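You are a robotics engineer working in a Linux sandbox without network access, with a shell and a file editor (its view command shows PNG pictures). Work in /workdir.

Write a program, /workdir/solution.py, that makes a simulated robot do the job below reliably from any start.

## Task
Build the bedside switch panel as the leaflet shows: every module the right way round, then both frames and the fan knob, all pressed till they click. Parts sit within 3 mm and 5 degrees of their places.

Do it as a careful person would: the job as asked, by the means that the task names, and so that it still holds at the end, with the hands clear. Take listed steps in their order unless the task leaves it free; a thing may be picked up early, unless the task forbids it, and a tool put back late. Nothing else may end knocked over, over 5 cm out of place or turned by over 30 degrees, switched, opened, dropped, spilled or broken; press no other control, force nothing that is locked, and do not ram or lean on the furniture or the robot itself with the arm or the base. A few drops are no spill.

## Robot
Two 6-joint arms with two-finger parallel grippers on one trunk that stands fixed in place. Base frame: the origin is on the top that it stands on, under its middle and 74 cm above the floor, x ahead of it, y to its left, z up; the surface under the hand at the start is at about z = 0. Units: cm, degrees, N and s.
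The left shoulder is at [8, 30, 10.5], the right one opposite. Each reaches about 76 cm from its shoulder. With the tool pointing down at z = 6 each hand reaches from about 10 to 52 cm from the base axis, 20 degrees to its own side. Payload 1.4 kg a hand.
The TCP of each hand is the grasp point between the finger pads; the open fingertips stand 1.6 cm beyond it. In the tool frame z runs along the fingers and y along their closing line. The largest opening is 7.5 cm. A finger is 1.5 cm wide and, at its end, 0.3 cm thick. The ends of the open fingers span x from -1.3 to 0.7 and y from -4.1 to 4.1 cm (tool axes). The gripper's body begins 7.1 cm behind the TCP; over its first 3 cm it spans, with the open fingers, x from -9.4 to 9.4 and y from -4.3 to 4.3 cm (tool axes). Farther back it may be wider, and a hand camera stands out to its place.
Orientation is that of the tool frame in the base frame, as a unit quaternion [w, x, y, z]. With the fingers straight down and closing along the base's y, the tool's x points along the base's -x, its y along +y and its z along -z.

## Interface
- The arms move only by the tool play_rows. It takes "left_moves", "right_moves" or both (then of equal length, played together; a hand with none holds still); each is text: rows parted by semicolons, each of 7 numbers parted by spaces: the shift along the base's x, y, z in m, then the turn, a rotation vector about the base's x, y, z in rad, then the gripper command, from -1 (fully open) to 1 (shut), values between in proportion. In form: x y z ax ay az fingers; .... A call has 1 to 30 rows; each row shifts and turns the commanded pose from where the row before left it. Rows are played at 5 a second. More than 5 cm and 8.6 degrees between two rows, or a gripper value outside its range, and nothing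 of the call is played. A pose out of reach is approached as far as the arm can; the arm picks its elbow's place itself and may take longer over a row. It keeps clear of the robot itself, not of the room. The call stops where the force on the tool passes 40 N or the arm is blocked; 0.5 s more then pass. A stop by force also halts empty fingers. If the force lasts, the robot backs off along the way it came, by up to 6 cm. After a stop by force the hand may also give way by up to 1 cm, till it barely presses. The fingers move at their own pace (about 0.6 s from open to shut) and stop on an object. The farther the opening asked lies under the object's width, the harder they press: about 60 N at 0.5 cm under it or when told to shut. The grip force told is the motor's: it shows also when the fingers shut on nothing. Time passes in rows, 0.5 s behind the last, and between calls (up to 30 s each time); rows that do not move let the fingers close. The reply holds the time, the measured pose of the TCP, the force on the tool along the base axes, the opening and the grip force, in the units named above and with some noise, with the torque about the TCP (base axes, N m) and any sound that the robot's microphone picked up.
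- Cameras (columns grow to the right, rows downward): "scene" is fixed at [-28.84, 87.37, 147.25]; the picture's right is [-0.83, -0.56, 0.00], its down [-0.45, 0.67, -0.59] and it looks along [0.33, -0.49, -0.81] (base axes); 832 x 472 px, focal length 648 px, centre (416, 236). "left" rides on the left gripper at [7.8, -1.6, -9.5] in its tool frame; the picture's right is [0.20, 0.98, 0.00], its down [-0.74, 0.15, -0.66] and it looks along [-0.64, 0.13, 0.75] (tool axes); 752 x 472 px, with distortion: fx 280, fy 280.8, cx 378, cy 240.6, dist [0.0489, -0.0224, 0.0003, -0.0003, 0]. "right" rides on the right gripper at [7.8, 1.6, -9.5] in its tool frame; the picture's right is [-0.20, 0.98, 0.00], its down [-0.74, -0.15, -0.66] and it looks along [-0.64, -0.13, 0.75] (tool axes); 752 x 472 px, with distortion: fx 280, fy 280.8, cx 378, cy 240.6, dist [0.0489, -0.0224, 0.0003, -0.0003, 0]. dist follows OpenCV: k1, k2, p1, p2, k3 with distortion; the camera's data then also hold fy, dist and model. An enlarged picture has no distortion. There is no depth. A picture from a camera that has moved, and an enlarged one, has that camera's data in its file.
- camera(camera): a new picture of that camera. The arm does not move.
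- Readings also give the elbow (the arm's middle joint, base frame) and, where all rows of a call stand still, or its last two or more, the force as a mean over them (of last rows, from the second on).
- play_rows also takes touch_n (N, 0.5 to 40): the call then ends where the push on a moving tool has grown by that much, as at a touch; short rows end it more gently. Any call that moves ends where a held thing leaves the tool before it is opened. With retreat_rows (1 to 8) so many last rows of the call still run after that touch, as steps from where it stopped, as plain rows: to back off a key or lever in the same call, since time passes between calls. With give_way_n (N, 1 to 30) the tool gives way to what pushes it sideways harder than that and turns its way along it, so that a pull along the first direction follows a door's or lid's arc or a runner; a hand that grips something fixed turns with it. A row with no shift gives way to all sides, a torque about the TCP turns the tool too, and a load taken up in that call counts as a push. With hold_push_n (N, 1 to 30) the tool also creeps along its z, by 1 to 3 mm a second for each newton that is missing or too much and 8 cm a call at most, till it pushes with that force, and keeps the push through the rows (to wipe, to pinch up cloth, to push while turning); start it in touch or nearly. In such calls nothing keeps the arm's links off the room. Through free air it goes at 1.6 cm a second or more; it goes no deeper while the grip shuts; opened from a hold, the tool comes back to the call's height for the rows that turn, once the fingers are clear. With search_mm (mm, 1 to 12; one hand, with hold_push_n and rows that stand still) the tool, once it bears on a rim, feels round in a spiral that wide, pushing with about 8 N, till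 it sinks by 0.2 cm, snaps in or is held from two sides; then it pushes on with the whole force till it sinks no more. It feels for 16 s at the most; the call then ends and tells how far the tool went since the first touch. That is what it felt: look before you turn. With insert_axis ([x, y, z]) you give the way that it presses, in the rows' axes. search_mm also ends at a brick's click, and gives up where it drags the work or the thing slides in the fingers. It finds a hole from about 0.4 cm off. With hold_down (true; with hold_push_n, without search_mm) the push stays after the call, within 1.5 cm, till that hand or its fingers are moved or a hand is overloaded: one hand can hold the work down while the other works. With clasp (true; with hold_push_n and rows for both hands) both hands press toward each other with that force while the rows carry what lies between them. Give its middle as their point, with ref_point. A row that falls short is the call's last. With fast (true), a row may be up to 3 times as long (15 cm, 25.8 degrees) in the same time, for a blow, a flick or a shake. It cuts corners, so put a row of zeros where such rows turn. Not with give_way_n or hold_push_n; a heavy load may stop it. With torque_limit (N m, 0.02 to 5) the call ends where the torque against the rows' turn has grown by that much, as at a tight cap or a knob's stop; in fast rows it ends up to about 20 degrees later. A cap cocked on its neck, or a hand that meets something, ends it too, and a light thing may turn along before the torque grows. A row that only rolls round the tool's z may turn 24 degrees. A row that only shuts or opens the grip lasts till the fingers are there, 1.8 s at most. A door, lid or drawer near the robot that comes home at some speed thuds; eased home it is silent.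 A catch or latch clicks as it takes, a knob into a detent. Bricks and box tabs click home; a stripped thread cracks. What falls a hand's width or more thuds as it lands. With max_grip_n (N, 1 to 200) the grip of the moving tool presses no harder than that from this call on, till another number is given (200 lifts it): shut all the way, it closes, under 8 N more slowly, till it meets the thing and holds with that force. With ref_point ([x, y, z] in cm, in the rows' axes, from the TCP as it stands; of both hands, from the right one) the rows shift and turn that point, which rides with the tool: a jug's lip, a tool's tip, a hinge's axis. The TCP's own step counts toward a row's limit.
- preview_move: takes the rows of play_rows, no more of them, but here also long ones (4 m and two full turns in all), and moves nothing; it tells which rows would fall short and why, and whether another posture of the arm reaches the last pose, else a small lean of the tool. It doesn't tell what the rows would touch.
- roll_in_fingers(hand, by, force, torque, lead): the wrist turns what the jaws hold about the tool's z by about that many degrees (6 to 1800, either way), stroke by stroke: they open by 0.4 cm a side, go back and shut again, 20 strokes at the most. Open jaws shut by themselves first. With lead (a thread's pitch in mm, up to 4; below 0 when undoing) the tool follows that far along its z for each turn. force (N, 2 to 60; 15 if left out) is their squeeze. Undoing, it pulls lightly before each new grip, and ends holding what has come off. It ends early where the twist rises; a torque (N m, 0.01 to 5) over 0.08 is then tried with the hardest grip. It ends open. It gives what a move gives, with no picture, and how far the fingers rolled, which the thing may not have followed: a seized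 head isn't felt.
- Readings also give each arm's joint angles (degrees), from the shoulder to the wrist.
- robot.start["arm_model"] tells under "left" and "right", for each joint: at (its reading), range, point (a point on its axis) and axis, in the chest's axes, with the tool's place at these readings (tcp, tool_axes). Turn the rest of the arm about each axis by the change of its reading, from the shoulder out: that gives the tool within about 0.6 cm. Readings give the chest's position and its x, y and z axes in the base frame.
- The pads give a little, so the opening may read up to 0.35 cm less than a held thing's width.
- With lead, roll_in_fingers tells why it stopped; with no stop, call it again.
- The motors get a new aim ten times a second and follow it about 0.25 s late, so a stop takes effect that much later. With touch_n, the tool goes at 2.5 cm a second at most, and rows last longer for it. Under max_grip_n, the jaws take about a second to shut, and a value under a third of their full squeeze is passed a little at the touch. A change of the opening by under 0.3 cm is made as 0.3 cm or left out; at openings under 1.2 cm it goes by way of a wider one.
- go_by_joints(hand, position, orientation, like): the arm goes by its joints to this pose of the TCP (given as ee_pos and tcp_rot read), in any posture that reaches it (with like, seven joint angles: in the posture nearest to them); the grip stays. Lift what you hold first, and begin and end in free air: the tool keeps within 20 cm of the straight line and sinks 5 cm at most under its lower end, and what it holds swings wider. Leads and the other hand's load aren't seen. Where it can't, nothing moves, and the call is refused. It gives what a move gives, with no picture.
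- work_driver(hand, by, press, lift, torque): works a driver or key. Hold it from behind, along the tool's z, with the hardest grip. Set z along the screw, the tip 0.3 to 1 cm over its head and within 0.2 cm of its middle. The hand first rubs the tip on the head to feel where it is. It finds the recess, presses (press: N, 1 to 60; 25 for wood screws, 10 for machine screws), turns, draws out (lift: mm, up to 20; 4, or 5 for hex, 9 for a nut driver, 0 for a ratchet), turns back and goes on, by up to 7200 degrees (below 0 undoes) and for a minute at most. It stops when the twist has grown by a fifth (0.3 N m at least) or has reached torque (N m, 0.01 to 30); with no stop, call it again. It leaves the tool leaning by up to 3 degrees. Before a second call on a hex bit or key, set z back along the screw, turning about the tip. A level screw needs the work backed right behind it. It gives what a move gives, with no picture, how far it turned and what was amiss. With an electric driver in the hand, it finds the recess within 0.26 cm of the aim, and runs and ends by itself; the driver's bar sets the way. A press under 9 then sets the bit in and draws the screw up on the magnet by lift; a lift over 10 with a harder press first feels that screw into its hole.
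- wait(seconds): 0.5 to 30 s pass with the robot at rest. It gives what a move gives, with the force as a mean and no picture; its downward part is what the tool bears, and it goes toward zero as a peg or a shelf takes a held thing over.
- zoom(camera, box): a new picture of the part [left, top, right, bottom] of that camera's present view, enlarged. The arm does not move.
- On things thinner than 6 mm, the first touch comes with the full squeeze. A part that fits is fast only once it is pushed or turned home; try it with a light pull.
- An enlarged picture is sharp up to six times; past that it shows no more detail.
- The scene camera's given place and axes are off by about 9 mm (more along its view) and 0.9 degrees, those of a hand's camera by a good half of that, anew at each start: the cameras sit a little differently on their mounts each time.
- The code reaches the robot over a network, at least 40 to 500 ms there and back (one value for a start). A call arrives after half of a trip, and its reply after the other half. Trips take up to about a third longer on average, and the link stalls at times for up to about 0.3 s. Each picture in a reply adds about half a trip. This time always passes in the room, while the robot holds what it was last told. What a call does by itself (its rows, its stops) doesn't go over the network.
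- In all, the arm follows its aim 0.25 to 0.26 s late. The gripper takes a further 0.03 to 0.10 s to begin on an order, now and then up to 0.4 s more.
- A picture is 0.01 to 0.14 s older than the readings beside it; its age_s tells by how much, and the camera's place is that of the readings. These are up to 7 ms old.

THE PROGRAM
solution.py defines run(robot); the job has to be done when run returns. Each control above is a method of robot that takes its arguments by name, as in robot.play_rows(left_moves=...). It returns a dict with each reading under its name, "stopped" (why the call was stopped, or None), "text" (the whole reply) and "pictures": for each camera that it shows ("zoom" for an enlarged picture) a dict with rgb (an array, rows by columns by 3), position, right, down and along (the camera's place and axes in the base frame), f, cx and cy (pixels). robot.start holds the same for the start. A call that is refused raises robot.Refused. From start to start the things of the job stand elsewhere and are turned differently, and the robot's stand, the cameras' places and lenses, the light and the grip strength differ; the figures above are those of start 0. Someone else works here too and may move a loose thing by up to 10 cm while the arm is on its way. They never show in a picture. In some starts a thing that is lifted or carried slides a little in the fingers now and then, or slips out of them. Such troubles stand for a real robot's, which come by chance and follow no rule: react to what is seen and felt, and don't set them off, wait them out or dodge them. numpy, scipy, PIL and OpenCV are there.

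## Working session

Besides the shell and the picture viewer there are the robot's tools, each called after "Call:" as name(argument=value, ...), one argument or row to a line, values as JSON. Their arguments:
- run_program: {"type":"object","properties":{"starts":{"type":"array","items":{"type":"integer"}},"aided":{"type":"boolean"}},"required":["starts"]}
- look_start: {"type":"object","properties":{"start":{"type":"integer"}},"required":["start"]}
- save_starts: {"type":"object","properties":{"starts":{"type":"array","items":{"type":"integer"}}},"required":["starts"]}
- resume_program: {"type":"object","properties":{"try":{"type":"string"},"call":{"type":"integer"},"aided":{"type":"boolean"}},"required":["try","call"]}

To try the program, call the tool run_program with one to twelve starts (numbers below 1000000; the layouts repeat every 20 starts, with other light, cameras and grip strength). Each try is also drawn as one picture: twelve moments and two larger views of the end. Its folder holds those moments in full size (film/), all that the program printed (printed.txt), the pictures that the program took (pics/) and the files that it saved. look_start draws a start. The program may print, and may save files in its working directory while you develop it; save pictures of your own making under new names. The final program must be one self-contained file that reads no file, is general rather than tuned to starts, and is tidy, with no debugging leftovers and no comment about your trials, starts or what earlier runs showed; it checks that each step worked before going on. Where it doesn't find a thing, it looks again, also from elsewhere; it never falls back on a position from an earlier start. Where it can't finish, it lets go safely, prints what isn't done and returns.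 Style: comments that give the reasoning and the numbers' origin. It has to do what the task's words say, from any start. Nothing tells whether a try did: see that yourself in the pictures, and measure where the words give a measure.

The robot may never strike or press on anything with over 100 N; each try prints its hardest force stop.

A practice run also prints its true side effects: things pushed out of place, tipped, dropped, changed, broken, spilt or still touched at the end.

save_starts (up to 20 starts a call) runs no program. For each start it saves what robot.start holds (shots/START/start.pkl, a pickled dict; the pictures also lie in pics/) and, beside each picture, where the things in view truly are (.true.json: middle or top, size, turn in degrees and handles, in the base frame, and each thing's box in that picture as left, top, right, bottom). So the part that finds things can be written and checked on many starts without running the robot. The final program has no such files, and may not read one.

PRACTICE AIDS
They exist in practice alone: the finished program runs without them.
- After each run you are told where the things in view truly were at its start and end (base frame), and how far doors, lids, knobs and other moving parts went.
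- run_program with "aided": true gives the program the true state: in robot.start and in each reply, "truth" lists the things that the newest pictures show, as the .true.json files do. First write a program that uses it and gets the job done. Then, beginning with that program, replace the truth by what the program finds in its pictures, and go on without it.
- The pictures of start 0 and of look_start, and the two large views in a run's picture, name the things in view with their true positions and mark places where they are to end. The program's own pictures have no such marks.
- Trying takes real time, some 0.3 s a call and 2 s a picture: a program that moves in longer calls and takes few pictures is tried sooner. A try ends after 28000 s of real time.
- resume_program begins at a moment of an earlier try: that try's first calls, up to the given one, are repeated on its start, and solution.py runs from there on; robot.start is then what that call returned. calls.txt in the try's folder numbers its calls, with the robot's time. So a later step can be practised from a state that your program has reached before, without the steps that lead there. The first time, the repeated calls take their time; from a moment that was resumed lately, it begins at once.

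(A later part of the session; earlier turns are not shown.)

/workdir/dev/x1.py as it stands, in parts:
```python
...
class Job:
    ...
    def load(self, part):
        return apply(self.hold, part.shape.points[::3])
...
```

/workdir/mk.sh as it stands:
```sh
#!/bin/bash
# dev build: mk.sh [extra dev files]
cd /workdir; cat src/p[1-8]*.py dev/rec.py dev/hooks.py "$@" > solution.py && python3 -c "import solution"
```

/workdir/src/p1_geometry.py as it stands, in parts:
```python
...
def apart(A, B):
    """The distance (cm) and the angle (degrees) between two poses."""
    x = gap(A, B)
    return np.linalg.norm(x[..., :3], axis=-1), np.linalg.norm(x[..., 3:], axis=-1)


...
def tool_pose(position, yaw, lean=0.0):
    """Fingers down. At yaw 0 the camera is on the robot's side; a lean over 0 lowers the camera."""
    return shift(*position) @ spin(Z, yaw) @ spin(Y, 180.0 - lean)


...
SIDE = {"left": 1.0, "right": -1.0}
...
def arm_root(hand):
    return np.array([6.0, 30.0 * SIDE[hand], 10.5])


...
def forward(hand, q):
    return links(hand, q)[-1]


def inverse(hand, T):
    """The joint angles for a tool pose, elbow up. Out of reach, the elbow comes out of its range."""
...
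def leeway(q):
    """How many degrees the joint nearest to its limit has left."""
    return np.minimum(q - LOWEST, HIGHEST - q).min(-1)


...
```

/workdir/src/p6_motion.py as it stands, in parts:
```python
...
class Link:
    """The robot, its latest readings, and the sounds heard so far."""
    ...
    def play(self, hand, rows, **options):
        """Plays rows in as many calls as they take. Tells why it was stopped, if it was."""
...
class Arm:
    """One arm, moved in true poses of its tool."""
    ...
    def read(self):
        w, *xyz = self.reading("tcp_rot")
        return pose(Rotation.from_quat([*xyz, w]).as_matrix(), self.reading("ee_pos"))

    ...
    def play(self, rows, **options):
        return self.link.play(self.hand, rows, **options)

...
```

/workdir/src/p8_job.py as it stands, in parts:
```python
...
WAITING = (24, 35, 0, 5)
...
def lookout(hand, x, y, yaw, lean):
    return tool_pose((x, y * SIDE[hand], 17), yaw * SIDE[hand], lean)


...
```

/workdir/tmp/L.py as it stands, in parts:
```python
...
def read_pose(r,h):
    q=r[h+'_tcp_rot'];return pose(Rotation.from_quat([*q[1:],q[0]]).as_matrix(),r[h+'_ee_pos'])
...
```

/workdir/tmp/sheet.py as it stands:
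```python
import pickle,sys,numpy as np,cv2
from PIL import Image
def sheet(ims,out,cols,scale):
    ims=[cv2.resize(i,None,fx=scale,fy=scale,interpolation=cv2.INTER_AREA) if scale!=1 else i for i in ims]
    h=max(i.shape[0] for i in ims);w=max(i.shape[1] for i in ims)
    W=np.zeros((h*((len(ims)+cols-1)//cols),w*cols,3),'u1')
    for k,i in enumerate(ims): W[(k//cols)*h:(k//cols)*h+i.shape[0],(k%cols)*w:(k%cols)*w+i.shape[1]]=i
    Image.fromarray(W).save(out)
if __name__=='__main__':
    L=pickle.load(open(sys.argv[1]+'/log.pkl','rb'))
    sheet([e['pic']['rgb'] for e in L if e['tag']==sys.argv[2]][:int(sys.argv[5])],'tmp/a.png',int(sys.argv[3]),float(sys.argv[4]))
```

```bash
cd /workdir && cat > tmp/raw.py <<'EOF'
import pickle,sys,numpy as np
np.set_printoptions(precision=2, suppress=True, linewidth=200)
D=pickle.load(open(f'/workdir/runs/{sys.argv[1]}/log.pkl','rb'))
rng=[tuple(map(int,a.split('-'))) for a in sys.argv[2:]]
for e in D['log']:
    if any(a<=e['n']<=b for a,b in rng):
        kw=e['kw'];r=e['reply']
        if e['name']!='play_rows': print(e['n'],e['name']);continue
        h='left' if 'left_moves' in kw else 'right'
        rows=np.array([list(map(float,x.split())) for x in kw[h+'_moves'].split(';')])
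        print(e['n'],'t%.1f'%r['time'],h[0],len(rows),rows[:,:3].sum(0)*100,np.degrees(rows[:,3:6].sum(0)),'T' if 'touch_n' in kw else 'S' if 'search_mm' in kw else '-','p',np.array(r[h+'_ee_pos']),'F',np.array(r[h+'_wrist_force']),'M',np.array(r[h+'_moment']),r[h+'_grip_width'],(r['stopped'] or '')[11:45],r.get('heard',''))
EOF
python3 tmp/raw.py 013_start0 100-106 172-181 288-294 531-536 548-562 688-700
```

```text
100 t158.7 l 1 [-0.05 -0.07 -1.02] [ 0.6  -0.24 -0.39] - p [37.61  9.36  9.58] F [-0.1 -0.8 -0.8] M [0.04 0.03 0.01] 4.4  
101 t159.6 l 1 [ 0.04 -0.16 -0.55] [ 0.11 -0.21 -0.07] - p [37.63  9.16  9.23] F [ 1.8 -0.3  0.8] M [-0.02  0.01 -0.01] 4.4  
102 t161.2 l 4 [ 0.03  0.04 -1.9 ] [-0.21 -0.19  0.18] T p [37.65  9.18  7.37] F [ 1.4 -1.4  3.5] M [-0.01  0.04 -0.02] 4.4  
103 t162.6 l 4 [ 0.01  0.01 -1.54] [-0.28  0.06  0.18] T p [37.64  9.21  6.65] F [ 0.4 -0.2  5.8] M [0.   0.04 0.01] 4.4  
104 t163.5 l 1 [0.   0.   0.62] [0. 0. 0.] - p [37.62  9.24  6.69] F [-0.2  1.2  0.7] M [-0.01 -0.01 -0.01] 4.4  
105 t180.7 l 5 [0. 0. 0.] [0. 0. 0.] S p [37.8   9.49  6.27] F [-3.5 -0.5  8.8] M [-0.03  0.05 -0.12] 4.4  
106 t181.8 l 2 [-0.02  0.02  4.17] [0. 0. 0.] - p [38.23  9.6   8.51] F [-1.7 -0.1 -0.5] M [-0.05 -0.01  0.05] 4.4  
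172 t319.3 l 1 [ 0.07 -0.05  0.06] [-0.4  -0.37 -0.07] - p [37.63  9.62  8.51] F [ 1.5 -0.4 -0.1] M [ 0.03  0.01 -0.01] 4.4  
173 t320.6 l 3 [-0.03  0.07 -1.22] [ 0.03  0.01 -0.06] T p [37.7   9.69  7.57] F [ 1.7 -1.6  2.4] M [0.01 0.09 0.02] 4.4  
174 t322.0 l 4 [-0.1  -0.01 -1.78] [ 0.04  0.17 -0.23] T p [37.65  9.72  6.7 ] F [ 1.6 -1.9  6.4] M [ 0.    0.02 -0.02] 4.4  
175 t322.9 l 1 [0.  0.  0.7] [0. 0. 0.] - p [37.62  9.77  6.72] F [-2.7  1.2  0.7] M [-0.01 -0.03  0.  ] 4.4  
176 t334.5 l 5 [0. 0. 0.] [0. 0. 0.] S p [37.54  9.62  6.24] F [ 1.3 -1.1  0. ] M [0.08 0.02 0.03] 4.4 row 5 (left hand): it sank and bea 
177 t335.4 l 1 [ 0.06  0.06 -0.45] [-0.25  2.38  0.01] T p [37.63  9.7   6.17] F [-3.3  1.3 -0.1] M [ 0.06 -0.03  0.01] 4.4  
178 t336.2 l 1 [ 0.01 -0.01 -0.73] [0. 0. 0.] - p [37.69  9.64  6.15] F [-0.5 -0.2  6.3] M [0.   0.07 0.02] 4.4  
179 t337.1 l 1 [ 0.01 -0.01 -0.73] [ 0.01  0.11 -0.  ] - p [37.71  9.65  6.08] F [ 0.5 -2.7 10.8] M [-0.06  0.09  0.  ] 4.4  
180 t338.0 l 1 [ 0.01 -0.01 -0.73] [0.07 0.17 0.  ] - p [37.63  9.57  5.94] F [-0.3 -1.3 13.2] M [-0.05  0.26 -0.02] 4.4  snap
181 t339.2 l 3 [-0.04  0.02  2.19] [-0.07 -0.28  0.  ] - p [37.65  9.73  6.05] F [-1.6  1.2 -1.4] M [ 0.06  0.07 -0.01] 4.4  
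288 t551.9 l 1 [ 0.05 -0.05 -0.08] [-0.3  -0.45  0.23] - p [28.73  5.29  9.22] F [-0.8  0.6 -0.8] M [-0.01  0.03 -0.01] 4.4  
289 t553.3 l 4 [-0.05 -0.01 -1.52] [-0.03 -0.07 -0.26] T p [28.66  5.24  8.01] F [ 1.2 -0.8  2. ] M [ 0.01 -0.01 -0.03] 4.4  
290 t554.8 l 4 [ 0.03  0.04 -1.81] [ 0.31  0.24 -0.1 ] T p [28.62  5.26  7.1 ] F [ 0.1 -0.9  6.5] M [0.   0.08 0.  ] 4.4  
291 t555.6 l 1 [0.   0.   0.69] [0. 0. 0.] - p [28.63  5.28  7.15] F [0.  1.3 1.2] M [-0.01  0.03  0.02] 4.4  
292 t567.2 l 5 [0. 0. 0.] [0. 0. 0.] S p [28.5   5.3   6.62] F [ 0.7 -0.6 -2. ] M [-0.01  0.02  0.02] 4.4 row 5 (left hand): it sank and bea snap
293 t568.1 l 1 [ 0.19 -0.02 -0.42] [ 0.01  2.29 -0.04] T p [28.67  5.33  6.54] F [-1.6  0.9  1.8] M [ 0.   -0.02 -0.02] 4.4  
294 t570.0 l 5 [-0.02  0.02  4.3 ] [0. 0. 0.] - p [28.75  5.24 10.1 ] F [-0.7  0.5 -0.7] M [ 0.01 -0.05  0.  ] 5.59  
531 t954.6 r 3 [-0.06 -0.02 -1.46] [ 0.07  0.15 -0.08] T p [28.65  4.34  6.48] F [ 0.8  1.4 -0.3] M [-0.02  0.02 -0.01] 5.7  
532 t955.7 r 2 [ 0.    0.01 -0.79] [-0.18  0.08 -0.16] T p [28.6   4.39  6.07] F [0.3 1.  3.2] M [ 0.2   0.   -0.05] 5.7  
533 t956.6 r 1 [-0.02 -0.01 -0.82] [0. 0. 0.] - p [28.65  4.35  6.05] F [0.2 1.5 5.4] M [-0.22  0.15  0.02] 5.7  
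534 t957.4 r 1 [-0.02 -0.01 -0.82] [-0.55  0.37  0.08] - p [28.62  4.31  5.98] F [ 0.5 -1.3  5.1] M [-0.21  0.15 -0.01] 5.7  
535 t958.3 r 1 [-0.02 -0.01 -0.82] [-0.44  0.25  0.07] - p [28.62  4.35  5.84] F [ 2.7  3.5 10.9] M [-0.48  0.75 -0.09] 5.7  snap
536 t959.6 r 3 [0.06 0.04 2.46] [ 0.99 -0.62 -0.15] - p [28.68  4.29  6.13] F [-1.5 -2.5 -1.1] M [ 0.03 -0.02 -0.01] 5.7  pop
548 zoom
549 t988.5 r 1 [ 0.1   0.06 -1.14] [-0.05 -0.14 -0.04] - p [28.53  4.35  8.85] F [-0.7  0.9  0.5] M [-0.04  0.02  0.03] 5.7  
550 t989.4 r 1 [ 0.03  0.05 -0.73] [-0.04  0.03 -0.03] - p [28.52  4.45  8.06] F [1.6 2.7 1.1] M [-0.02  0.04  0.03] 5.7  
551 t990.2 r 1 [ 0.04 -0.05 -0.19] [ 0.11 -0.14 -0.04] - p [28.59  4.42  7.84] F [0.3 0.2 0.2] M [-0.04  0.02  0.04] 5.7  
552 t991.5 r 3 [-0.03 -0.02 -1.42] [ 0.11 -0.15  0.12] T p [28.59  4.4   6.26] F [0.8 1.1 0.2] M [-0.03  0.03 -0.03] 5.7  
553 t992.6 r 2 [-0.03 -0.01 -0.54] [ 0.11 -0.15  0.12] T p [28.55  4.47  6.05] F [-0.2  0.   4.4] M [ 0.22  0.   -0.01] 5.7  
554 t993.4 r 1 [-0.02 -0.01 -0.82] [0. 0. 0.] - p [28.55  4.44  6.  ] F [1.5 1.4 6.2] M [-0.04  0.31  0.01] 5.7  
555 t994.3 r 1 [-0.02 -0.01 -0.82] [-0.5   0.31 -0.04] - p [28.57  4.42  5.93] F [0.2 0.8 9.1] M [-0.19  0.34  0.01] 5.7  
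556 t995.1 r 1 [-0.02 -0.01 -0.82] [-0.49  0.31  0.02] - p [28.5   4.46  5.88] F [ 1.6  1.9 14.4] M [-0.16  0.33 -0.03] 5.7  
557 t996.0 r 1 [-0.02 -0.01 -0.82] [-0.5   0.31 -0.04] - p [28.46  4.48  5.83] F [-0.5 -2.5 14.5] M [-0.01  0.32  0.01] 5.7  
558 t996.8 r 1 [-0.02 -0.01 -0.82] [-0.38  0.42 -0.03] - p [28.47  4.48  5.81] F [-1.4 -2.4 14.7] M [-0.05  0.31  0.03] 5.7  
559 t997.8 r 1 [-0.02 -0.01 -0.82] [-0.32  0.36 -0.04] - p [28.42  4.51  5.74] F [-1.3 -3.9 18.7] M [0.06 0.23 0.05] 5.7  
560 t998.7 r 1 [-0.02 -0.01 -0.82] [-0.28  0.19 -0.04] - p [28.47  4.48  5.72] F [ 2.   1.8 21.8] M [-0.03  0.41  0.01] 5.7  
561 t999.5 r 1 [-0.02 -0.01 -0.82] [-0.27  0.3  -0.04] - p [28.52  4.45  5.66] F [-2.3 -2.3 25.1] M [0.06 0.4  0.05] 5.7  
562 t1000.4 r 1 [-0.02 -0.01 -0.82] [-0.33  0.25  0.01] - p [28.46  4.35  5.5 ] F [-1.4 -1.2 27.7] M [0.02 0.5  0.07] 5.7  
688 zoom
689 t1127.2 l 1 [-0.03  0.05 -1.72] [0.33 0.42 0.34] - p [28.63  4.18  8.76] F [ 2.1 -1.2  1.3] M [0.05 0.03 0.02] 5.7  
690 t1128.0 l 1 [-0.04 -0.06 -0.82] [ 0.16  0.26 -0.14] - p [28.5   4.08  7.94] F [ 0.7 -0.3  1.2] M [ 0.03  0.02 -0.03] 5.7  
691 t1128.9 l 1 [ 0.09  0.04 -0.25] [-0.09  0.04  0.02] - p [28.58  4.16  7.67] F [0.  0.4 0. ] M [0.02 0.02 0.  ] 5.7  
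692 t1130.1 l 3 [ 0.01 -0.04 -1.43] [-0.18 -0.04  0.02] T p [28.63  4.14  6.38] F [ 0.7 -0.9  0.5] M [ 0.09 -0.03  0.01] 5.7  
693 t1131.2 l 2 [-0.03 -0.03 -0.84] [-0.09  0.04 -0.15] T p [28.6   4.14  5.89] F [ 0.7 -1.   3. ] M [-0.21  0.03  0.05] 5.7  
694 t1132.0 l 1 [ 0.01 -0.01 -0.61] [0. 0. 0.] - p [28.58  4.14  5.83] F [ 0.2 -0.5  8.7] M [-0.28  0.28  0.  ] 5.7  
695 t1132.9 l 1 [ 0.01 -0.01 -0.61] [-0.    0.    0.11] - p [28.6   4.18  5.71] F [ 0.9 -1.6  9.6] M [0.   0.3  0.05] 5.7  
696 t1133.7 l 1 [ 0.01 -0.01 -0.61] [ 0.11 -0.01  0.  ] - p [28.6   4.18  5.68] F [ 1.8 -1.7 13.6] M [-0.01  0.46 -0.01] 5.7  
697 t1134.6 l 1 [ 0.01 -0.01 -0.61] [ 0.11 -0.01  0.  ] - p [28.6   4.19  5.66] F [ 2.2 -0.4 16.9] M [-0.01  0.56  0.03] 5.7  
698 t1135.5 l 1 [ 0.01 -0.01 -0.61] [0.35 0.21 0.  ] - p [28.57  4.19  5.65] F [ 0.7  0.3 18.6] M [0.1  0.77 0.  ] 5.7  snap
699 t1136.7 l 3 [-0.05  0.05  3.05] [-0.58 -0.19 -0.12] - p [28.56  4.27  5.79] F [ 0.2 -0.3  0.4] M [ 0.3   0.49 -0.01] 5.7  
700 t1138.6 l 5 [-0.02  0.02  4.3 ] [0. 0. 0.] - p [28.53  4.41  9.26] F [ 0.2  0.4 -0.9] M [-0.01 -0.03  0.03] 6.89  
```

```bash
cd /workdir && cat > tmp/tr.py <<'EOF'
import pickle,sys,numpy as np
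D=pickle.load(open(f'/workdir/runs/{sys.argv[1]}/log.pkl','rb'))
rng=[tuple(map(int,a.split('-'))) for a in sys.argv[3:]]
for e in D['log']:
    if any(a<=e['n']<=b for a,b in rng):
        r=e['reply']
        T=[t for t in r.get('truth',[]) if sys.argv[2] in str(t.get('name',t))]
        print(e['n'],r.get('heard',''),[{k:v for k,v in t.items() if k not in('box','name','boxes')} for t in T][-1:] )
EOF
python3 tmp/tr.py 013_start0 frame 531-536 553-563 693-699 | cut -c1-260
```

```text
531  [{'centre': [28.5, 5.1, 5.0], 'size': [15.6, 5.8, 1.0], 'yaw': -94.0, 'tilt': 0, 'foot_top_z': [4.5, 5.6]}]
532  [{'centre': [28.6, 5.1, 4.7], 'size': [15.6, 5.8, 1.0], 'yaw': -94.0, 'tilt': 0, 'foot_top_z': [4.1, 5.2]}]
533  [{'centre': [28.5, 5.1, 4.7], 'size': [15.6, 5.8, 1.0], 'yaw': -94.0, 'tilt': 1, 'foot_top_z': [4.1, 5.3]}]
534  [{'centre': [28.5, 5.1, 4.7], 'size': [15.6, 5.8, 1.0], 'yaw': -94.0, 'tilt': 1, 'foot_top_z': [4.1, 5.3]}]
535 snap [{'centre': [28.5, 5.1, 4.6], 'size': [15.6, 5.8, 1.0], 'yaw': -94.0, 'tilt': 1, 'foot_top_z': [4.0, 5.1]}]
536 pop [{'centre': [28.5, 5.1, 4.7], 'size': [15.6, 5.8, 1.0], 'yaw': -94.0, 'tilt': 0, 'foot_top_z': [4.2, 5.2]}]
553  [{'centre': [28.5, 5.1, 4.7], 'size': [15.6, 5.8, 1.0], 'yaw': -94.0, 'tilt': 1, 'foot_top_z': [4.1, 5.3]}]
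554  [{'centre': [28.5, 5.1, 4.7], 'size': [15.6, 5.8, 1.0], 'yaw': -94.0, 'tilt': 0, 'foot_top_z': [4.1, 5.2]}]
555  [{'centre': [28.5, 5.1, 4.6], 'size': [15.6, 5.8, 1.0], 'yaw': -94.0, 'tilt': 0, 'foot_top_z': [4.1, 5.2]}]
556  [{'centre': [28.5, 5.1, 4.6], 'size': [15.6, 5.8, 1.0], 'yaw': -94.0, 'tilt': 0, 'foot_top_z': [4.1, 5.2]}]
557  [{'centre': [28.5, 5.1, 4.6], 'size': [15.6, 5.8, 1.0], 'yaw': -94.0, 'tilt': 1, 'foot_top_z': [4.1, 5.2]}]
558  [{'centre': [28.5, 5.1, 4.6], 'size': [15.6, 5.8, 1.0], 'yaw': -94.0, 'tilt': 1, 'foot_top_z': [4.1, 5.2]}]
559  [{'centre': [28.5, 5.1, 4.6], 'size': [15.6, 5.8, 1.0], 'yaw': -94.0, 'tilt': 1, 'foot_top_z': [4.0, 5.1]}]
560  [{'centre': [28.5, 5.1, 4.6], 'size': [15.6, 5.8, 1.0], 'yaw': -94.0, 'tilt': 1, 'foot_top_z': [4.1, 5.1]}]
561  [{'centre': [28.5, 5.1, 4.6], 'size': [15.6, 5.8, 1.0], 'yaw': -94.0, 'tilt': 0, 'foot_top_z': [4.0, 5.1]}]
562  [{'centre': [28.5, 5.1, 4.6], 'size': [15.6, 5.8, 1.0], 'yaw': -94.0, 'tilt': 0, 'foot_top_z': [4.0, 5.1]}]
563  [{'centre': [28.5, 5.2, 5.3], 'size': [15.6, 5.8, 1.0], 'yaw': -94.0, 'tilt': 1, 'foot_top_z': [4.8, 5.8]}]
693  [{'centre': [28.5, 5.1, 4.7], 'size': [15.6, 5.8, 1.0], 'yaw': -94.0, 'tilt': 1, 'foot_top_z': [4.1, 5.3]}]
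694  [{'centre': [28.5, 5.1, 4.7], 'size': [15.6, 5.8, 1.0], 'yaw': -94.0, 'tilt': 1, 'foot_top_z': [4.1, 5.2]}]
695  [{'centre': [28.5, 5.1, 4.6], 'size': [15.6, 5.8, 1.0], 'yaw': -94.0, 'tilt': 0, 'foot_top_z': [4.0, 5.1]}]
696  [{'centre': [28.5, 5.1, 4.6], 'size': [15.6, 5.8, 1.0], 'yaw': -94.0, 'tilt': 0, 'foot_top_z': [4.0, 5.1]}]
697  [{'centre': [28.5, 5.1, 4.6], 'size': [15.6, 5.8, 1.0], 'yaw': -94.0, 'tilt': 1, 'foot_top_z': [4.0, 5.1]}]
698 snap [{'centre': [28.5, 5.1, 4.6], 'size': [15.6, 5.8, 1.0], 'yaw': -94.0, 'tilt': 1, 'foot_top_z': [4.0, 5.1]}]
699  [{'centre': [28.5, 5.1, 4.6], 'size': [15.6, 5.8, 1.0], 'yaw': -94.0, 'tilt': 1, 'foot_top_z': [4.0, 5.1]}]
```

```bash
cd /workdir && cat > tmp/tr.py <<'EOF'
import pickle,sys,numpy as np
D=pickle.load(open(f'/workdir/runs/{sys.argv[1]}/log.pkl','rb'))
rng=[tuple(map(int,a.split('-'))) for a in sys.argv[3:]]
for e in D['log']:
    if any(a<=e['n']<=b for a,b in rng) and e['name']=='play_rows':
        r=e['reply'];h='left' if 'left_moves' in e['kw'] else 'right'
        T=[t for t in r.get('truth',[]) if sys.argv[2] in t['name']]
        T.sort(key=lambda t:np.linalg.norm(np.subtract(t['centre'],r[h+'_ee_pos'])))
        print(e['n'],r[h+'_ee_pos'],r[h+'_wrist_force'],r.get('heard',''),[[t[k] for k in ('centre','yaw','tilt','foot_top_z')] for t in T][:1] )
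print([(t['name'],t['size'],t['foot_top_z']) for t in D['log'][-3]['reply']['truth']])
EOF
python3 tmp/tr.py 013_start0 '' 53-57 102-105 172-182 288-294 489-494 712-723| cut -c1-700
```

```text
53 [37.18, 3.54, 6.31] [-0.1, 0.9, 1.1]  [[[37.1, 4.4, 4.3], -94.0, 1, [2.1, 6.6]]]
54 [37.01, 3.64, 6.26] [2.0, 3.3, 7.7]  [[[37.1, 4.4, 4.3], -94.0, 1, [2.1, 6.6]]]
55 [37.1, 3.56, 6.22] [2.0, 1.3, 6.3]  [[[37.1, 4.4, 4.3], -94.0, 1, [2.1, 6.6]]]
56 [37.03, 3.61, 6.01] [1.3, 0.6, 9.2] snap [[[37.1, 4.4, 4.2], -94.0, 1, [2.0, 6.5]]]
57 [37.12, 3.57, 6.17] [-3.2, -2.1, -3.8]  [[[37.1, 4.4, 4.2], -94.0, 0, [2.0, 6.4]]]
102 [37.65, 9.18, 7.37] [1.4, -1.4, 3.5]  [[[37.5, 10.0, 5.1], -95.0, 1, [3.4, 6.7]]]
103 [37.64, 9.21, 6.65] [0.4, -0.2, 5.8]  [[[37.5, 10.0, 4.4], -95.0, 1, [2.7, 6.1]]]
104 [37.62, 9.24, 6.69] [-0.2, 1.2, 0.7]  [[[37.5, 10.0, 4.4], -95.0, 1, [2.7, 6.1]]]
105 [37.8, 9.49, 6.27] [-3.5, -0.5, 8.8]  [[[37.5, 10.0, 4.0], -94.0, 2, [2.3, 5.8]]]
172 [37.63, 9.62, 8.51] [1.5, -0.4, -0.1]  [[[37.4, 10.1, 6.2], -94.0, 1, [4.5, 7.8]]]
173 [37.7, 9.69, 7.57] [1.7, -1.6, 2.4]  [[[37.4, 10.1, 5.2], -94.0, 1, [3.5, 6.9]]]
174 [37.65, 9.72, 6.7] [1.6, -1.9, 6.4]  [[[37.4, 10.1, 4.4], -94.0, 1, [2.7, 6.1]]]
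175 [37.62, 9.77, 6.72] [-2.7, 1.2, 0.7]  [[[37.4, 10.1, 4.4], -94.0, 1, [2.7, 6.1]]]
176 [37.54, 9.62, 6.24] [1.3, -1.1, 0.0]  [[[37.4, 10.1, 3.8], -94.0, 2, [2.1, 5.6]]]
177 [37.63, 9.7, 6.17] [-3.3, 1.3, -0.1]  [[[37.5, 10.1, 3.8], -94.0, 1, [2.1, 5.5]]]
178 [37.69, 9.64, 6.15] [-0.5, -0.2, 6.3]  [[[37.5, 10.1, 3.8], -94.0, 1, [2.1, 5.5]]]
179 [37.71, 9.65, 6.08] [0.5, -2.7, 10.8]  [[[37.5, 10.1, 3.8], -94.0, 1, [2.1, 5.5]]]
180 [37.63, 9.57, 5.94] [-0.3, -1.3, 13.2] snap [[[37.5, 10.1, 3.7], -94.0, 1, [2.0, 5.4]]]
181 [37.65, 9.73, 6.05] [-1.6, 1.2, -1.4]  [[[37.5, 10.1, 3.7], -94.0, 1, [2.0, 5.4]]]
182 [37.85, 9.61, 10.09] [-0.7, 1.1, -1.3]  [[[37.5, 10.1, 3.7], -94.0, 1, [2.0, 5.4]]]
288 [28.73, 5.29, 9.22] [-0.8, 0.6, -0.8]  [[[28.6, 6.2, 6.4], 86.0, 1, [4.7, 8.0]]]
289 [28.66, 5.24, 8.01] [1.2, -0.8, 2.0]  [[[28.6, 6.2, 5.2], 86.0, 0, [3.5, 6.9]]]
290 [28.62, 5.26, 7.1] [0.1, -0.9, 6.5]  [[[28.6, 6.2, 4.3], 86.0, 1, [2.7, 6.0]]]
291 [28.63, 5.28, 7.15] [0.0, 1.3, 1.2]  [[[28.6, 6.2, 4.3], 86.0, 1, [2.7, 6.0]]]
292 [28.5, 5.3, 6.62] [0.7, -0.6, -2.0] snap [[[28.6, 6.2, 3.7], 86.0, 3, [2.0, 5.5]]]
293 [28.67, 5.33, 6.54] [-1.6, 0.9, 1.8]  [[[28.6, 6.2, 3.7], 86.0, 1, [2.0, 5.4]]]
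294 [28.75, 5.24, 10.1] [-0.7, 0.5, -0.7]  [[[28.6, 6.2, 3.7], 86.0, 1, [2.0, 5.4]]]
489 [28.34, -0.14, 6.53] [-0.6, -0.7, 2.8]  [[[28.2, 0.7, 3.8], -94.0, 0, [2.1, 5.5]]]
490 [28.38, -0.12, 6.48] [1.6, -1.0, 7.1]  [[[28.2, 0.7, 3.8], -94.0, 0, [2.1, 5.4]]]
491 [28.35, -0.11, 6.43] [0.9, -2.0, 9.8]  [[[28.2, 0.7, 3.8], -94.0, 0, [2.1, 5.4]]]
492 [28.38, -0.09, 6.39] [-0.6, -0.3, 11.2]  [[[28.2, 0.7, 3.8], -94.0, 1, [2.1, 5.4]]]
493 [28.38, -0.11, 6.27] [2.1, -3.3, 15.2] snap [[[28.2, 0.7, 3.7], -94.0, 1, [2.0, 5.3]]]
494 [28.32, -0.03, 6.4] [-1.4, 1.0, -2.0]  [[[28.2, 0.7, 3.7], -94.0, 0, [2.0, 5.3]]]
712 [37.14, 4.24, 9.58] [-1.6, 0.0, 0.3]  [[[37.1, 4.4, 8.0], 39.0, 1, [7.0, 8.9]]]
713 [37.19, 4.16, 9.55] [1.4, -1.3, 0.3]  [[[37.2, 4.4, 7.9], 38.0, 1, [7.0, 8.8]]]
714 [37.03, 4.09, 8.92] [0.2, 0.0, 3.4]  [[[37.1, 4.4, 7.3], 38.0, 1, [6.4, 8.2]]]
715 [37.0, 4.11, 8.97] [-0.3, 0.4, -0.4]  [[[37.1, 4.5, 7.3], 38.0, 1, [6.4, 8.3]]]
716 [36.95, 4.1, 8.11] [-0.2, -1.1, 0.6]  [[[37.1, 4.5, 6.5], 39.0, 2, [5.5, 7.4]]]
717 [37.04, 4.15, 7.99] [1.4, -0.2, 2.8]  [[[37.1, 4.5, 6.4], 38.0, 1, [5.4, 7.3]]]
718 [36.97, 4.12, 7.94] [-0.1, 1.5, 7.2]  [[[37.1, 4.5, 6.4], 38.0, 1, [5.4, 7.3]]]
719 [36.97, 4.14, 7.88] [-0.4, 2.4, 10.0]  [[[37.1, 4.5, 6.3], 38.0, 1, [5.4, 7.3]]]
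720 [36.94, 4.1, 7.79] [-2.4, 3.4, 13.2]  [[[37.1, 4.5, 6.3], 38.0, 1, [5.4, 7.3]]]
721 [36.96, 4.17, 7.66] [-2.5, 4.0, 14.9] snap [[[37.1, 4.5, 6.2], 39.0, 1, [5.3, 7.2]]]
722 [36.89, 4.2, 7.87] [-3.7, 2.1, -1.9]  [[[37.1, 4.5, 6.2], 39.0, 1, [5.3, 7.2]]]
723 [37.12, 3.89, 11.75] [-2.0, 2.4, -2.4]  [[[37.1, 4.5, 6.2], 39.0, 0, [5.3, 7.1]]]
[('switch panel', [20.0, 19.0, 4.2], [0.0, 4.2]), ('lamp switch', [2.2, 4.5, 3.3], [2.0, 5.3]), ('lamp switch', [2.2, 4.5, 3.3], [2.0, 5.4]), ('fan regulator', [4.4, 4.5, 4.4], [2.0, 6.4]), ('privacy switch', [2.2, 4.5, 3.3], [2.1, 5.4]), ('lamp switch', [2.2, 4.5, 3.3], [2.0, 5.3]), ('charger module', [2.2, 4.5, 3.3], [2.1, 5.5]), ('service switch', [2.2, 4.5, 3.3], [2.0, 5.3]), ('blank module', [2.2, 4.5, 3.3], [2.1, 5.4]), ('lamp switch', [2.2, 4.5, 3.3], [2.0, 5.4]), ('socket module', [4.4, 4.5, 3.3], [2.0, 5.3]), ('cover frame', [15.6, 5.8, 1.0], [4.0, 5.0]), ('cover frame', [15.6, 5.8, 1.0], [4.0, 5.0]), ('fan knob', [2.8, 2.8, 1.8], [5.3, 7.2]), ('parts board', [22.0, 26.0, 1.6], [0.0
```

```bash
cd /workdir && cat > tmp/k1.py <<'EOF'
exec(open('/workdir/tmp/L.py').read())
D=pickle.load(open('/workdir/runs/013_start0/log.pkl','rb'))
def jac(h,q):
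    T=forward(h,q);J=np.zeros((6,6))
    for j in range(6):
        T2=forward(h,q+np.eye(6)[j]*1e-3)
        J[:3,j]=(T2-T)[:3,3]/100/np.radians(1e-3);J[3:,j]=Rotation.from_matrix(T2[:3,:3]@T[:3,:3].T).as_rotvec()/np.radians(1e-3)
    return J
prev=None;A=[];B=[];C=[]
for e in D['log']:
    if e['name']!='play_rows': continue
    kw=e['kw'];r=e['reply'];h='left' if 'left_moves' in kw else 'right'
    rows=np.array([list(map(float,x.split())) for x in kw[h+'_moves'].split(';')])
    T=read_pose(r,h);q=inverse(h,T);w=np.r_[r[h+'_wrist_force'],r[h+'_moment']];tau=jac(h,q).T@w
    if prev and prev[0]==h and not r['stopped'] and 'hold_push_n' not in kw and not prev[4] and abs(rows[:,:3].sum(0)).max()<0.04 and len(rows)<4:
        Tc=prev[1].copy()
        for row in rows: Tc[:3,3]+=row[:3]*100;Tc[:3,:3]=Rotation.from_rotvec(row[3:6]).as_matrix()@Tc[:3,:3]
        A.append(np.radians(q-inverse(h,Tc)));B.append(tau-prev[3]);C.append(w[2]-prev[2][2])
    prev=(h,T,w,tau,bool(r['stopped']) or 'hold_push_n' in kw)
A,B,C=map(np.array,(A,B,C));print(len(A))
for j in range(6):
    k=(A[:,j]@B[:,j])/(A[:,j]@A[:,j]);print(j,'k %.1f'%k,'k2 %.1f'%((B[:,j]@B[:,j])/(A[:,j]@B[:,j])),'sd dq %.2f deg'%np.degrees(A[:,j].std()),'res tau %.2f'%(B[:,j]-k*A[:,j]).std())
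for e in D['log']:
    if e['name']=='zoom':
        t=[t for t in e['reply'].get('truth',[]) if t['name'][:4] in('char','priv','blan') and t['foot_top_z'][0]>1.9 and t['foot_top_z'][0]<2.3]
        if t and e['n']>400: print(e['n'],[(x['name'][:2],x['foot_top_z'],x['tilt']) for x in t])
EOF
python3 tmp/k1.py
```

```text
325
0 k -12.3 k2 -1295.1 sd dq 0.14 deg res tau 0.31
1 k 87.8 k2 237.4 sd dq 0.49 deg res tau 1.00
2 k 58.6 k2 115.4 sd dq 0.83 deg res tau 0.84
3 k -2.9 k2 -441.3 sd dq 0.92 deg res tau 0.58
4 k 7.3 k2 291.3 sd dq 0.19 deg res tau 0.15
5 k 1.2 k2 663.9 sd dq 0.18 deg res tau 0.09
405 [('pr', [2.1, 5.4], 1), ('bl', [2.0, 5.4], 1)]
417 [('pr', [2.1, 5.4], 1), ('ch', [2.1, 5.5], 1), ('bl', [2.0, 5.4], 1)]
423 [('pr', [2.1, 5.4], 1), ('ch', [2.1, 5.5], 1), ('bl', [2.0, 5.4], 1)]
429 [('pr', [2.1, 5.4], 1), ('ch', [2.1, 5.5], 1), ('bl', [2.0, 5.4], 1)]
431 [('pr', [2.1, 5.4], 1), ('ch', [2.1, 5.5], 1), ('bl', [2.0, 5.4], 1)]
438 [('pr', [2.1, 5.4], 1), ('ch', [2.1, 5.5], 1), ('bl', [2.0, 5.4], 1)]
442 [('pr', [2.1, 5.4], 1), ('ch', [2.1, 5.5], 1), ('bl', [2.0, 5.4], 1)]
448 [('pr', [2.1, 5.4], 1), ('ch', [2.1, 5.5], 1), ('bl', [2.0, 5.4], 1)]
466 [('pr', [2.1, 5.4], 0), ('ch', [2.1, 5.5], 1), ('bl', [2.0, 5.4], 1)]
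472 [('pr', [2.1, 5.4], 0), ('ch', [2.1, 5.5], 1), ('bl', [2.0, 5.4], 1)]
477 [('pr', [2.1, 5.4], 0), ('ch', [2.1, 5.5], 1), ('bl', [2.0, 5.4], 1)]
483 [('pr', [2.1, 5.4], 0), ('ch', [2.1, 5.5], 1), ('bl', [2.0, 5.4], 1)]
497 [('pr', [2.1, 5.4], 0), ('ch', [2.1, 5.5], 1), ('bl', [2.0, 5.4], 1)]
504 [('pr', [2.1, 5.4], 0), ('ch', [2.1, 5.5], 1), ('bl', [2.0, 5.4], 1)]
520 [('pr', [2.1, 5.4], 0), ('ch', [2.1, 5.5], 1), ('bl', [2.0, 5.4], 1)]
526 [('pr', [2.1, 5.4], 0), ('ch', [2.1, 5.5], 1), ('bl', [2.0, 5.4], 1)]
539 [('pr', [2.1, 5.4], 0), ('ch', [2.1, 5.5], 1), ('bl', [2.0, 5.4], 1)]
548 [('pr', [2.1, 5.4], 0), ('ch', [2.1, 5.5], 0), ('bl', [2.1, 5.4], 0)]
567 [('pr', [2.1, 5.4], 0), ('ch', [2.1, 5.5], 0), ('bl', [2.1, 5.4], 0)]
585 [('pr', [2.1, 5.4], 0), ('ch', [2.1, 5.5], 0), ('bl', [2.1, 5.4], 0)]
609 [('pr', [2.1, 5.4], 0), ('ch', [2.1, 5.5], 0), ('bl', [2.1, 5.4], 0)]
615 [('pr', [2.1, 5.4], 0), ('ch', [2.1, 5.5], 0), ('bl', [2.1, 5.4], 0)]
633 [('pr', [2.1, 5.4], 0), ('ch', [2.1, 5.5], 0), ('bl', [2.1, 5.4], 0)]
652 [('pr', [2.1, 5.4], 0), ('ch', [2.1, 5.5], 0), ('bl', [2.1, 5.4], 0)]
670 [('pr', [2.1, 5.4], 0), ('ch', [2.1, 5.5], 1), ('bl', [2.1, 5.4], 0)]
688 [('pr', [2.1, 5.4], 0), ('ch', [2.1, 5.5], 1), ('bl', [2.1, 5.4], 0)]
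703 [('pr', [2.1, 5.4], 0), ('ch', [2.1, 5.5], 1), ('bl', [2.1, 5.4], 0)]
709 [('pr', [2.1, 5.4], 0), ('ch', [2.1, 5.5], 1), ('bl', [2.1, 5.4], 0)]
```

```bash
cd /workdir && cat > tmp/k2.py <<'EOF'
exec(open('/workdir/tmp/k1.py').read().split('prev=None')[0])
L={e['n']:e for e in D['log']}
def hr(e):
    kw=e['kw'];h='left' if 'left_moves' in kw else 'right'
    return h,np.array([list(map(float,x.split())) for x in kw[h+'_moves'].split(';')])
for a,b in ((553,562),(571,580),(589,598),(620,629),(638,647),(656,665),(675,684),(489,492),(717,720),(177,179)):
  try:
    h,_=hr(L[a]);T0=read_pose(L[a]['reply'],h);Tc=T0.copy();w0=np.r_[L[a]['reply'][h+'_wrist_force'],L[a]['reply'][h+'_moment']]
    out=[]
    for n in range(a+1,b+1):
        _,rows=hr(L[n]);r=L[n]['reply']
        if len(rows)>1: break
        for row in rows: Tc[:3,3]+=row[:3]*100;Tc[:3,:3]=Rotation.from_rotvec(row[3:6]).as_matrix()@Tc[:3,:3]
        T=read_pose(r,h);q=inverse(h,T);w=np.r_[r[h+'_wrist_force'],r[h+'_moment']]-w0
        out.append((q-inverse(h,Tc),jac(h,q).T@w,w,q-inverse(h,T0)))
    dq,tau,w,mv=(np.mean(x,0) for x in zip(*out[-3:]))
    print(a,h,'q',q.round(0),'dq',dq,'tau',tau,'k',(tau/np.radians(dq)).round(0)[1:4],'w',w,'moved',mv)
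  except Exception as ex: print(a,ex)
EOF
python3 tmp/k2.py
```

```text
553 right q [ 58.  38. -21.  69.   3. -25.] dq [ 0.14 -6.41 -3.71  6.13 -0.47 -0.02] tau [ 0.05 -7.57 -4.09  1.05  0.07  0.02] k [68. 63. 10.] w [-0.37 -0.57 20.47 -0.2   0.44  0.05] moved [ 0.07 -0.71  2.1  -1.88 -0.07  0.11]
571 not enough values to unpack (expected 4, got 0)
589 not enough values to unpack (expected 4, got 0)
620 left q [-54.  23.   3.  63.   0.  43.] dq [-0.68 -4.8  -2.45  4.9   1.58 -1.01] tau [-0.73 -5.63 -3.37  1.32 -0.1  -0.14] k [67. 79. 15.] w [-2.57 -0.53 19.27  0.24  0.55  0.05] moved [-0.13 -0.43  1.32 -1.36  0.32 -0.18]
638 left q [-54.  23.   3.  64.   0.  43.] dq [-0.08 -5.36 -3.08  6.14 -0.02 -0.07] tau [ 0.04 -6.98 -4.87  0.63  0.42  0.03] k [75. 91.  6.] w [ 0.6  -0.57 22.1  -0.05  0.33  0.01] moved [-0.1  -0.12  1.06 -1.    0.08 -0.1 ]
656 left q [-54.  23.   2.  64.   1.  42.] dq [-0.04 -5.18 -3.33  6.39  0.13 -0.03] tau [-0.14 -6.31 -3.61  1.26  0.33 -0.09] k [70. 62. 11.] w [-1.93  1.53 20.23 -0.06  0.2   0.01] moved [ 0.05 -0.09  0.98 -0.92  0.    0.05]
675 left q [-54.  23.   3.  64.   1.  43.] dq [ 0.04 -4.75 -2.64  5.23  0.3  -0.62] tau [-0.21 -5.37 -3.25  1.19  0.2  -0.07] k [65. 71. 13.] w [-1.17  0.27 18.2   0.19  0.45  0.03] moved [ 0.15 -0.45  1.3  -1.2  -0.    0.01]
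489 left q [-58.  29.  -9.  67.   0.  39.] dq [ 0.05 -1.12 -1.38  1.9   0.04 -0.09] tau [ 0.28 -2.3  -1.68 -0.    0.26  0.07] k [118.  70.  -0.] w [ 1.23 -0.4   6.57  0.02  0.09 -0.01] moved [ 0.06 -0.37  0.75 -0.76  0.03 -0.03]
717 left q [ -32.   24.   -3.   66.   -5. -100.] dq [ 0.13 -1.83 -0.95  1.65 -0.59  0.05] tau [ 0.17 -2.67 -1.05  0.68 -0.26  0.16] k [84. 64. 24.] w [-2.37  2.63  7.33  0.02  0.01 -0.03] moved [ 0.06 -0.7   1.42 -1.38 -0.38 -0.  ]
177 left q [-39.  27.  -5.  65.   0.  58.] dq [-0.06 -0.48 -1.67  1.92  0.12 -0.05] tau [-0.2  -3.23 -3.19 -0.87  0.17  0.17] k [383. 109. -26.] w [ 3.3  -2.75  8.65 -0.09  0.11  0.  ] moved [-0.03  0.04  0.07 -0.3   0.09 -0.03]
```

```bash
cd /workdir
cat > dev/x3.py <<'EOF'

def run(robot):
    import pickle, time
    link = Link(robot); out = []
    rng = np.random.default_rng(int(abs(robot.start["left_ee_pos"][0] * 1000 + robot.start["right_ee_pos"][2] * 77777)))
    arms = {h: Arm(link, h) for h in SIDE}
    for h, arm in arms.items():
        arm.play(arm.rows([inverse(h, lookout(h, *WAITING))]))
    t0 = time.time()
    for k in range(260):
        h = ("left", "right")[k % 2]; arm = arms[h]
        while True:
            mode = rng.random()
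            if mode < 0.7:
                r, a = rng.uniform(6, 26), rng.uniform(-130, 130)
                p = arm_root(h) + r * np.array([np.cos(np.radians(a)), np.sin(np.radians(a)), 0])
            elif mode < 0.85:
                p = np.array([rng.uniform(0, 18), rng.uniform(-12, 16) * SIDE[h], 0])
            else:
                p = np.array([rng.uniform(10, 40), rng.uniform(-35, -15) * SIDE[h], 0])
            p[2] = rng.uniform(2, 16)
            T = tool_pose(p, rng.uniform(-180, 180), rng.uniform(-55, 55))
            q = inverse(h, T)
            if leeway(q) > 0 and apart(forward(h, q), T)[0] < 0.01: break
        q0 = inverse(h, arm.read)
        qs = q0 + (q - q0) * (1 - np.linspace(1, 0, 31)[:, None] ** 1.6)
        P = forward(h, qs)
        turns = Rotation.from_matrix(P[1:, :3, :3] @ np.swapaxes(P[:-1, :3, :3], 1, 2)).as_rotvec()
        rows = np.c_[np.diff(P[:, :3, 3], axis=0) / 100, turns, np.full(30, -0.5)]
        try:
            r = robot.preview_move(**{h + "_moves": "; ".join(" ".join("%.5f" % v for v in row) for row in rows)})
            out.append((h, qs, r["text"], {k: v for k, v in r.items() if k not in ("text", "pictures")}))
        except robot.Refused as e:
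            out.append((h, qs, "REFUSED " + str(e), {}))
        if time.time() - t0 > 420: break
    pickle.dump((out, link.reading), open("prev.pkl", "wb"))
    print(len(out), time.time() - t0)
EOF
./mk.sh dev/x3.py
```

```text
(no output)
```

Call:
run_program(
  starts=[1,2,4,5],
  aided=true,
)

```text
start 1: the program ran to its end; ended at 28 s after 262 calls; force stops 0; side effects: none; picture: runs/014_start1/film.png
truly, at the start (base frame, cm): switch panel middle [28.6, -0.6, 2.1], turned -90.0 degrees; lamp switch middle [26.6, -29.0, 1.8], turned -118.0 degrees; lamp switch middle [33.9, 30.2, 2.5], turned -91.0 degrees; fan regulator middle [34.2, -25.8, 3.0], turned -91.0 degrees; privacy switch middle [25.0, 19.0, 1.8], turned 91.0 degrees; lamp switch middle [20.9, 14.0, 1.7], turned 166.0 degrees; charger module middle [24.1, 33.7, 1.8], turned -126.0 degrees; service switch middle [26.2, -23.7, 2.5], turned -91.0 degrees; blank module middle [31.7, 16.0, 1.8], turned 17.0 degrees; lamp switch middle [36.9, -18.7, 1.8], turned 49.0 degrees; socket module middle [33.8, 22.9, 2.5], turned -91.0 degrees; cover frame middle [43.3, 23.0, 2.1], turned -91.0 degrees; cover frame middle [43.7, -23.9, 2.1], turned -91.0 degrees; fan knob middle [21.2, -17.3, 1.3], turned -74.0 degrees; parts board middle [35.2, -23.8, 0.8], turned -91.0 degrees; parts board middle [34.8, 23.2, 0.8], turned -91.0 degrees
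truly, at the end (base frame, cm): switch panel middle [28.6, -0.6, 2.1], turned -90.0 degrees; lamp switch middle [26.6, -29.0, 1.8], turned -118.0 degrees; lamp switch middle [33.9, 30.2, 2.5], turned -91.0 degrees; fan regulator middle [34.2, -25.8, 3.0], turned -91.0 degrees; charger module middle [24.1, 33.7, 1.8], turned -126.0 degrees; service switch middle [26.2, -23.7, 2.5], turned -91.0 degrees; blank module middle [31.7, 16.0, 1.8], turned 17.0 degrees; lamp switch middle [36.9, -18.7, 1.8], turned 49.0 degrees; socket module middle [33.8, 22.9, 2.5], turned -91.0 degrees; cover frame middle [43.3, 23.0, 2.1], turned -91.0 degrees; cover frame middle [43.7, -23.9, 2.1], turned -91.0 degrees; fan knob middle [21.2, -17.3, 1.3], turned -74.0 degrees; parts board middle [35.2, -23.8, 0.8], turned -91.0 degrees; parts board middle [34.8, 23.2, 0.8], turned -91.0 degrees
260 181.5588493347168

start 2: the program ran to its end; ended at 34 s after 262 calls; force stops 0; side effects: none; picture: runs/014_start2/film.png
truly, at the start (base frame, cm): switch panel middle [36.1, -1.3, 2.1], turned -98.0 degrees; lamp switch middle [26.8, -33.0, 1.8], turned -123.0 degrees; lamp switch middle [33.9, 30.5, 2.5], turned -90.0 degrees; fan regulator middle [33.9, -27.5, 3.0], turned -90.0 degrees; privacy switch middle [24.0, 23.2, 1.8], turned 167.0 degrees; lamp switch middle [25.9, 16.5, 2.5], turned -90.0 degrees; charger module middle [23.5, 32.8, 1.8], turned -169.0 degrees; service switch middle [25.9, -25.5, 2.5], turned -90.0 degrees; blank module middle [30.6, 16.4, 1.8], turned -177.0 degrees; lamp switch middle [33.9, -18.5, 2.5], turned -90.0 degrees; socket module middle [33.9, 23.2, 2.5], turned -90.0 degrees; cover frame middle [43.4, 23.5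, 2.1], turned -90.0 degrees; cover frame middle [43.4, -25.5, 2.1], turned -90.0 degrees; fan knob middle [28.5, -17.7, 1.7], turned 9.0 degrees; parts board middle [34.9, -25.5, 0.8], turned -90.0 degrees; parts board middle [34.9, 23.5, 0.8], turned -90.0 degrees
truly, at the end (base frame, cm): switch panel middle [36.1, -1.3, 2.1], turned -98.0 degrees; lamp switch middle [26.8, -33.0, 1.8], turned -123.0 degrees; lamp switch middle [33.9, 30.5, 2.5], turned -90.0 degrees; fan regulator middle [33.9, -27.5, 3.0], turned -90.0 degrees; privacy switch middle [24.0, 23.2, 1.8], turned 167.0 degrees; lamp switch middle [25.9, 16.5, 2.5], turned -90.0 degrees; charger module middle [23.5, 32.8, 1.8], turned -169.0 degrees; service switch middle [25.9, -25.5, 2.5], turned -90.0 degrees; blank module middle [30.6, 16.4, 1.8], turned -177.0 degrees; lamp switch middle [33.9, -18.5, 2.5], turned -90.0 degrees; socket module middle [33.9, 23.2, 2.5], turned -90.0 degrees; cover frame middle [43.4, 23.5, 2.1], turned -90.0 degrees; cover frame middle [43.4, -25.5, 2.1], turned -90.0 degrees; fan knob middle [28.5, -17.7, 1.7], turned 9.0 degrees; parts board middle [34.9, -25.5, 0.8], turned -90.0 degrees; parts board middle [34.9, 23.5, 0.8], turned -90.0 degrees
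260 196.4736828804016

start 4: the program ran to its end; ended at 24 s after 262 calls; force stops 0; side effects: none; picture: runs/014_start4/film.png
truly, at the start (base frame, cm): switch panel middle [33.8, -2.2, 2.1], turned -94.0 degrees; lamp switch middle [33.7, 31.7, 2.5], turned -89.0 degrees; fan regulator middle [33.9, -27.5, 3.0], turned -90.0 degrees; privacy switch middle [25.8, 24.6, 2.5], turned -89.0 degrees; lamp switch middle [27.1, 16.7, 1.8], turned -156.0 degrees; charger module middle [25.7, 31.6, 2.5], turned -89.0 degrees; service switch middle [28.3, -29.7, 1.8], turned 71.0 degrees; blank module middle [33.9, 17.2, 2.5], turned -89.0 degrees; lamp switch middle [29.9, -18.9, 1.8], turned 178.0 degrees; socket module middle [33.8, 24.4, 2.5], turned -89.0 degrees; cover frame middle [43.3, 24.8, 2.1], turned -89.0 degrees; cover frame middle [43.4, -25.5, 2.1], turned -90.0 degrees; fan knob middle [25.9, -18.5, 1.7], turned -90.0 degrees; parts board middle [34.8, 24.7, 0.8], turned -89.0 degrees; parts board middle [34.9, -25.5, 0.8], turned -90.0 degrees; leaflet middle [60.9, 7.6, 13.3], turned -95.0 degrees
truly, at the end (base frame, cm): switch panel middle [33.8, -2.2, 2.1], turned -94.0 degrees; lamp switch middle [24.2, -36.1, 1.8], turned -80.0 degrees; lamp switch middle [33.7, 31.7, 2.5], turned -89.0 degrees; fan regulator middle [33.9, -27.5, 3.0], turned -90.0 degrees; privacy switch middle [25.8, 24.6, 2.5], turned -89.0 degrees; lamp switch middle [27.1, 16.7, 1.8], turned -156.0 degrees; charger module middle [25.7, 31.6, 2.5], turned -89.0 degrees; service switch middle [28.3, -29.7, 1.8], turned 71.0 degrees; blank module middle [33.9, 17.2, 2.5], turned -89.0 degrees; lamp switch middle [29.9, -18.9, 1.8],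 turned 178.0 degrees; socket module middle [33.8, 24.4, 2.5], turned -89.0 degrees; cover frame middle [43.3, 24.8, 2.1], turned -89.0 degrees; cover frame middle [43.4, -25.5, 2.1], turned -90.0 degrees; fan knob middle [25.9, -18.5, 1.7], turned -90.0 degrees; parts board middle [34.8, 24.7, 0.8], turned -89.0 degrees; parts board middle [34.9, -25.5, 0.8], turned -90.0 degrees
260 160.9257369041443

start 5: the program ran to its end; ended at 35 s after 262 calls; force stops 0; side effects: none; picture: runs/014_start5/film.png
truly, at the start (base frame, cm): switch panel middle [33.3, -1.3, 2.1], turned -81.0 degrees; lamp switch middle [28.3, -31.5, 1.8], turned -90.0 degrees; lamp switch middle [33.9, 30.5, 2.5], turned -90.0 degrees; fan regulator middle [34.2, -24.6, 3.0], turned 71.0 degrees; privacy switch middle [25.2, 21.6, 1.8], turned 113.0 degrees; charger module middle [25.9, 31.6, 1.8], turned -93.0 degrees; service switch middle [25.9, -25.5, 2.5], turned -90.0 degrees; blank module middle [33.9, 16.0, 2.5], turned -90.0 degrees; lamp switch middle [33.9, -18.5, 2.5], turned -90.0 degrees; socket module middle [33.9, 23.2, 2.5], turned -90.0 degrees; cover frame middle [43.4, 23.5, 2.1], turned -90.0 degrees; cover frame middle [43.4, -25.5, 2.1], turned -90.0 degrees; fan knob middle [23.6, -17.4, 1.7], turned 11.0 degrees; parts board middle [34.9, -25.5, 0.8], turned -90.0 degrees; parts board middle [34.9, 23.5, 0.8], turned -90.0 degrees; leaflet middle [61.7, -7.1, 13.3], turned -91.0 degrees
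truly, at the end (base frame, cm): switch panel middle [33.3, -1.3, 2.1], turned -81.0 degrees; lamp switch middle [28.3, -31.5, 1.8], turned -90.0 degrees; lamp switch middle [33.9, 30.5, 2.5], turned -90.0 degrees; fan regulator middle [34.2, -24.6, 3.0], turned 71.0 degrees; privacy switch middle [25.2, 21.6, 1.8], turned 113.0 degrees; lamp switch middle [22.9, 16.2, 1.8], turned 72.0 degrees; charger module middle [25.9, 31.6, 1.8], turned -93.0 degrees; service switch middle [25.9, -25.5, 2.5], turned -90.0 degrees; blank module middle [33.9, 16.0, 2.5], turned -90.0 degrees; lamp switch middle [33.9, -18.5, 2.5], turned -90.0 degrees; socket module middle [33.9, 23.2, 2.5], turned -90.0 degrees; cover frame middle [43.4, 23.5, 2.1], turned -90.0 degrees; cover frame middle [43.4, -25.5, 2.1], turned -90.0 degrees; fan knob middle [23.6, -17.4, 1.7], turned 11.0 degrees; parts board middle [34.9, -25.5, 0.8], turned -90.0 degrees; parts board middle [34.9, 23.5, 0.8], turned -90.0 degrees
260 192.28109788894653
```

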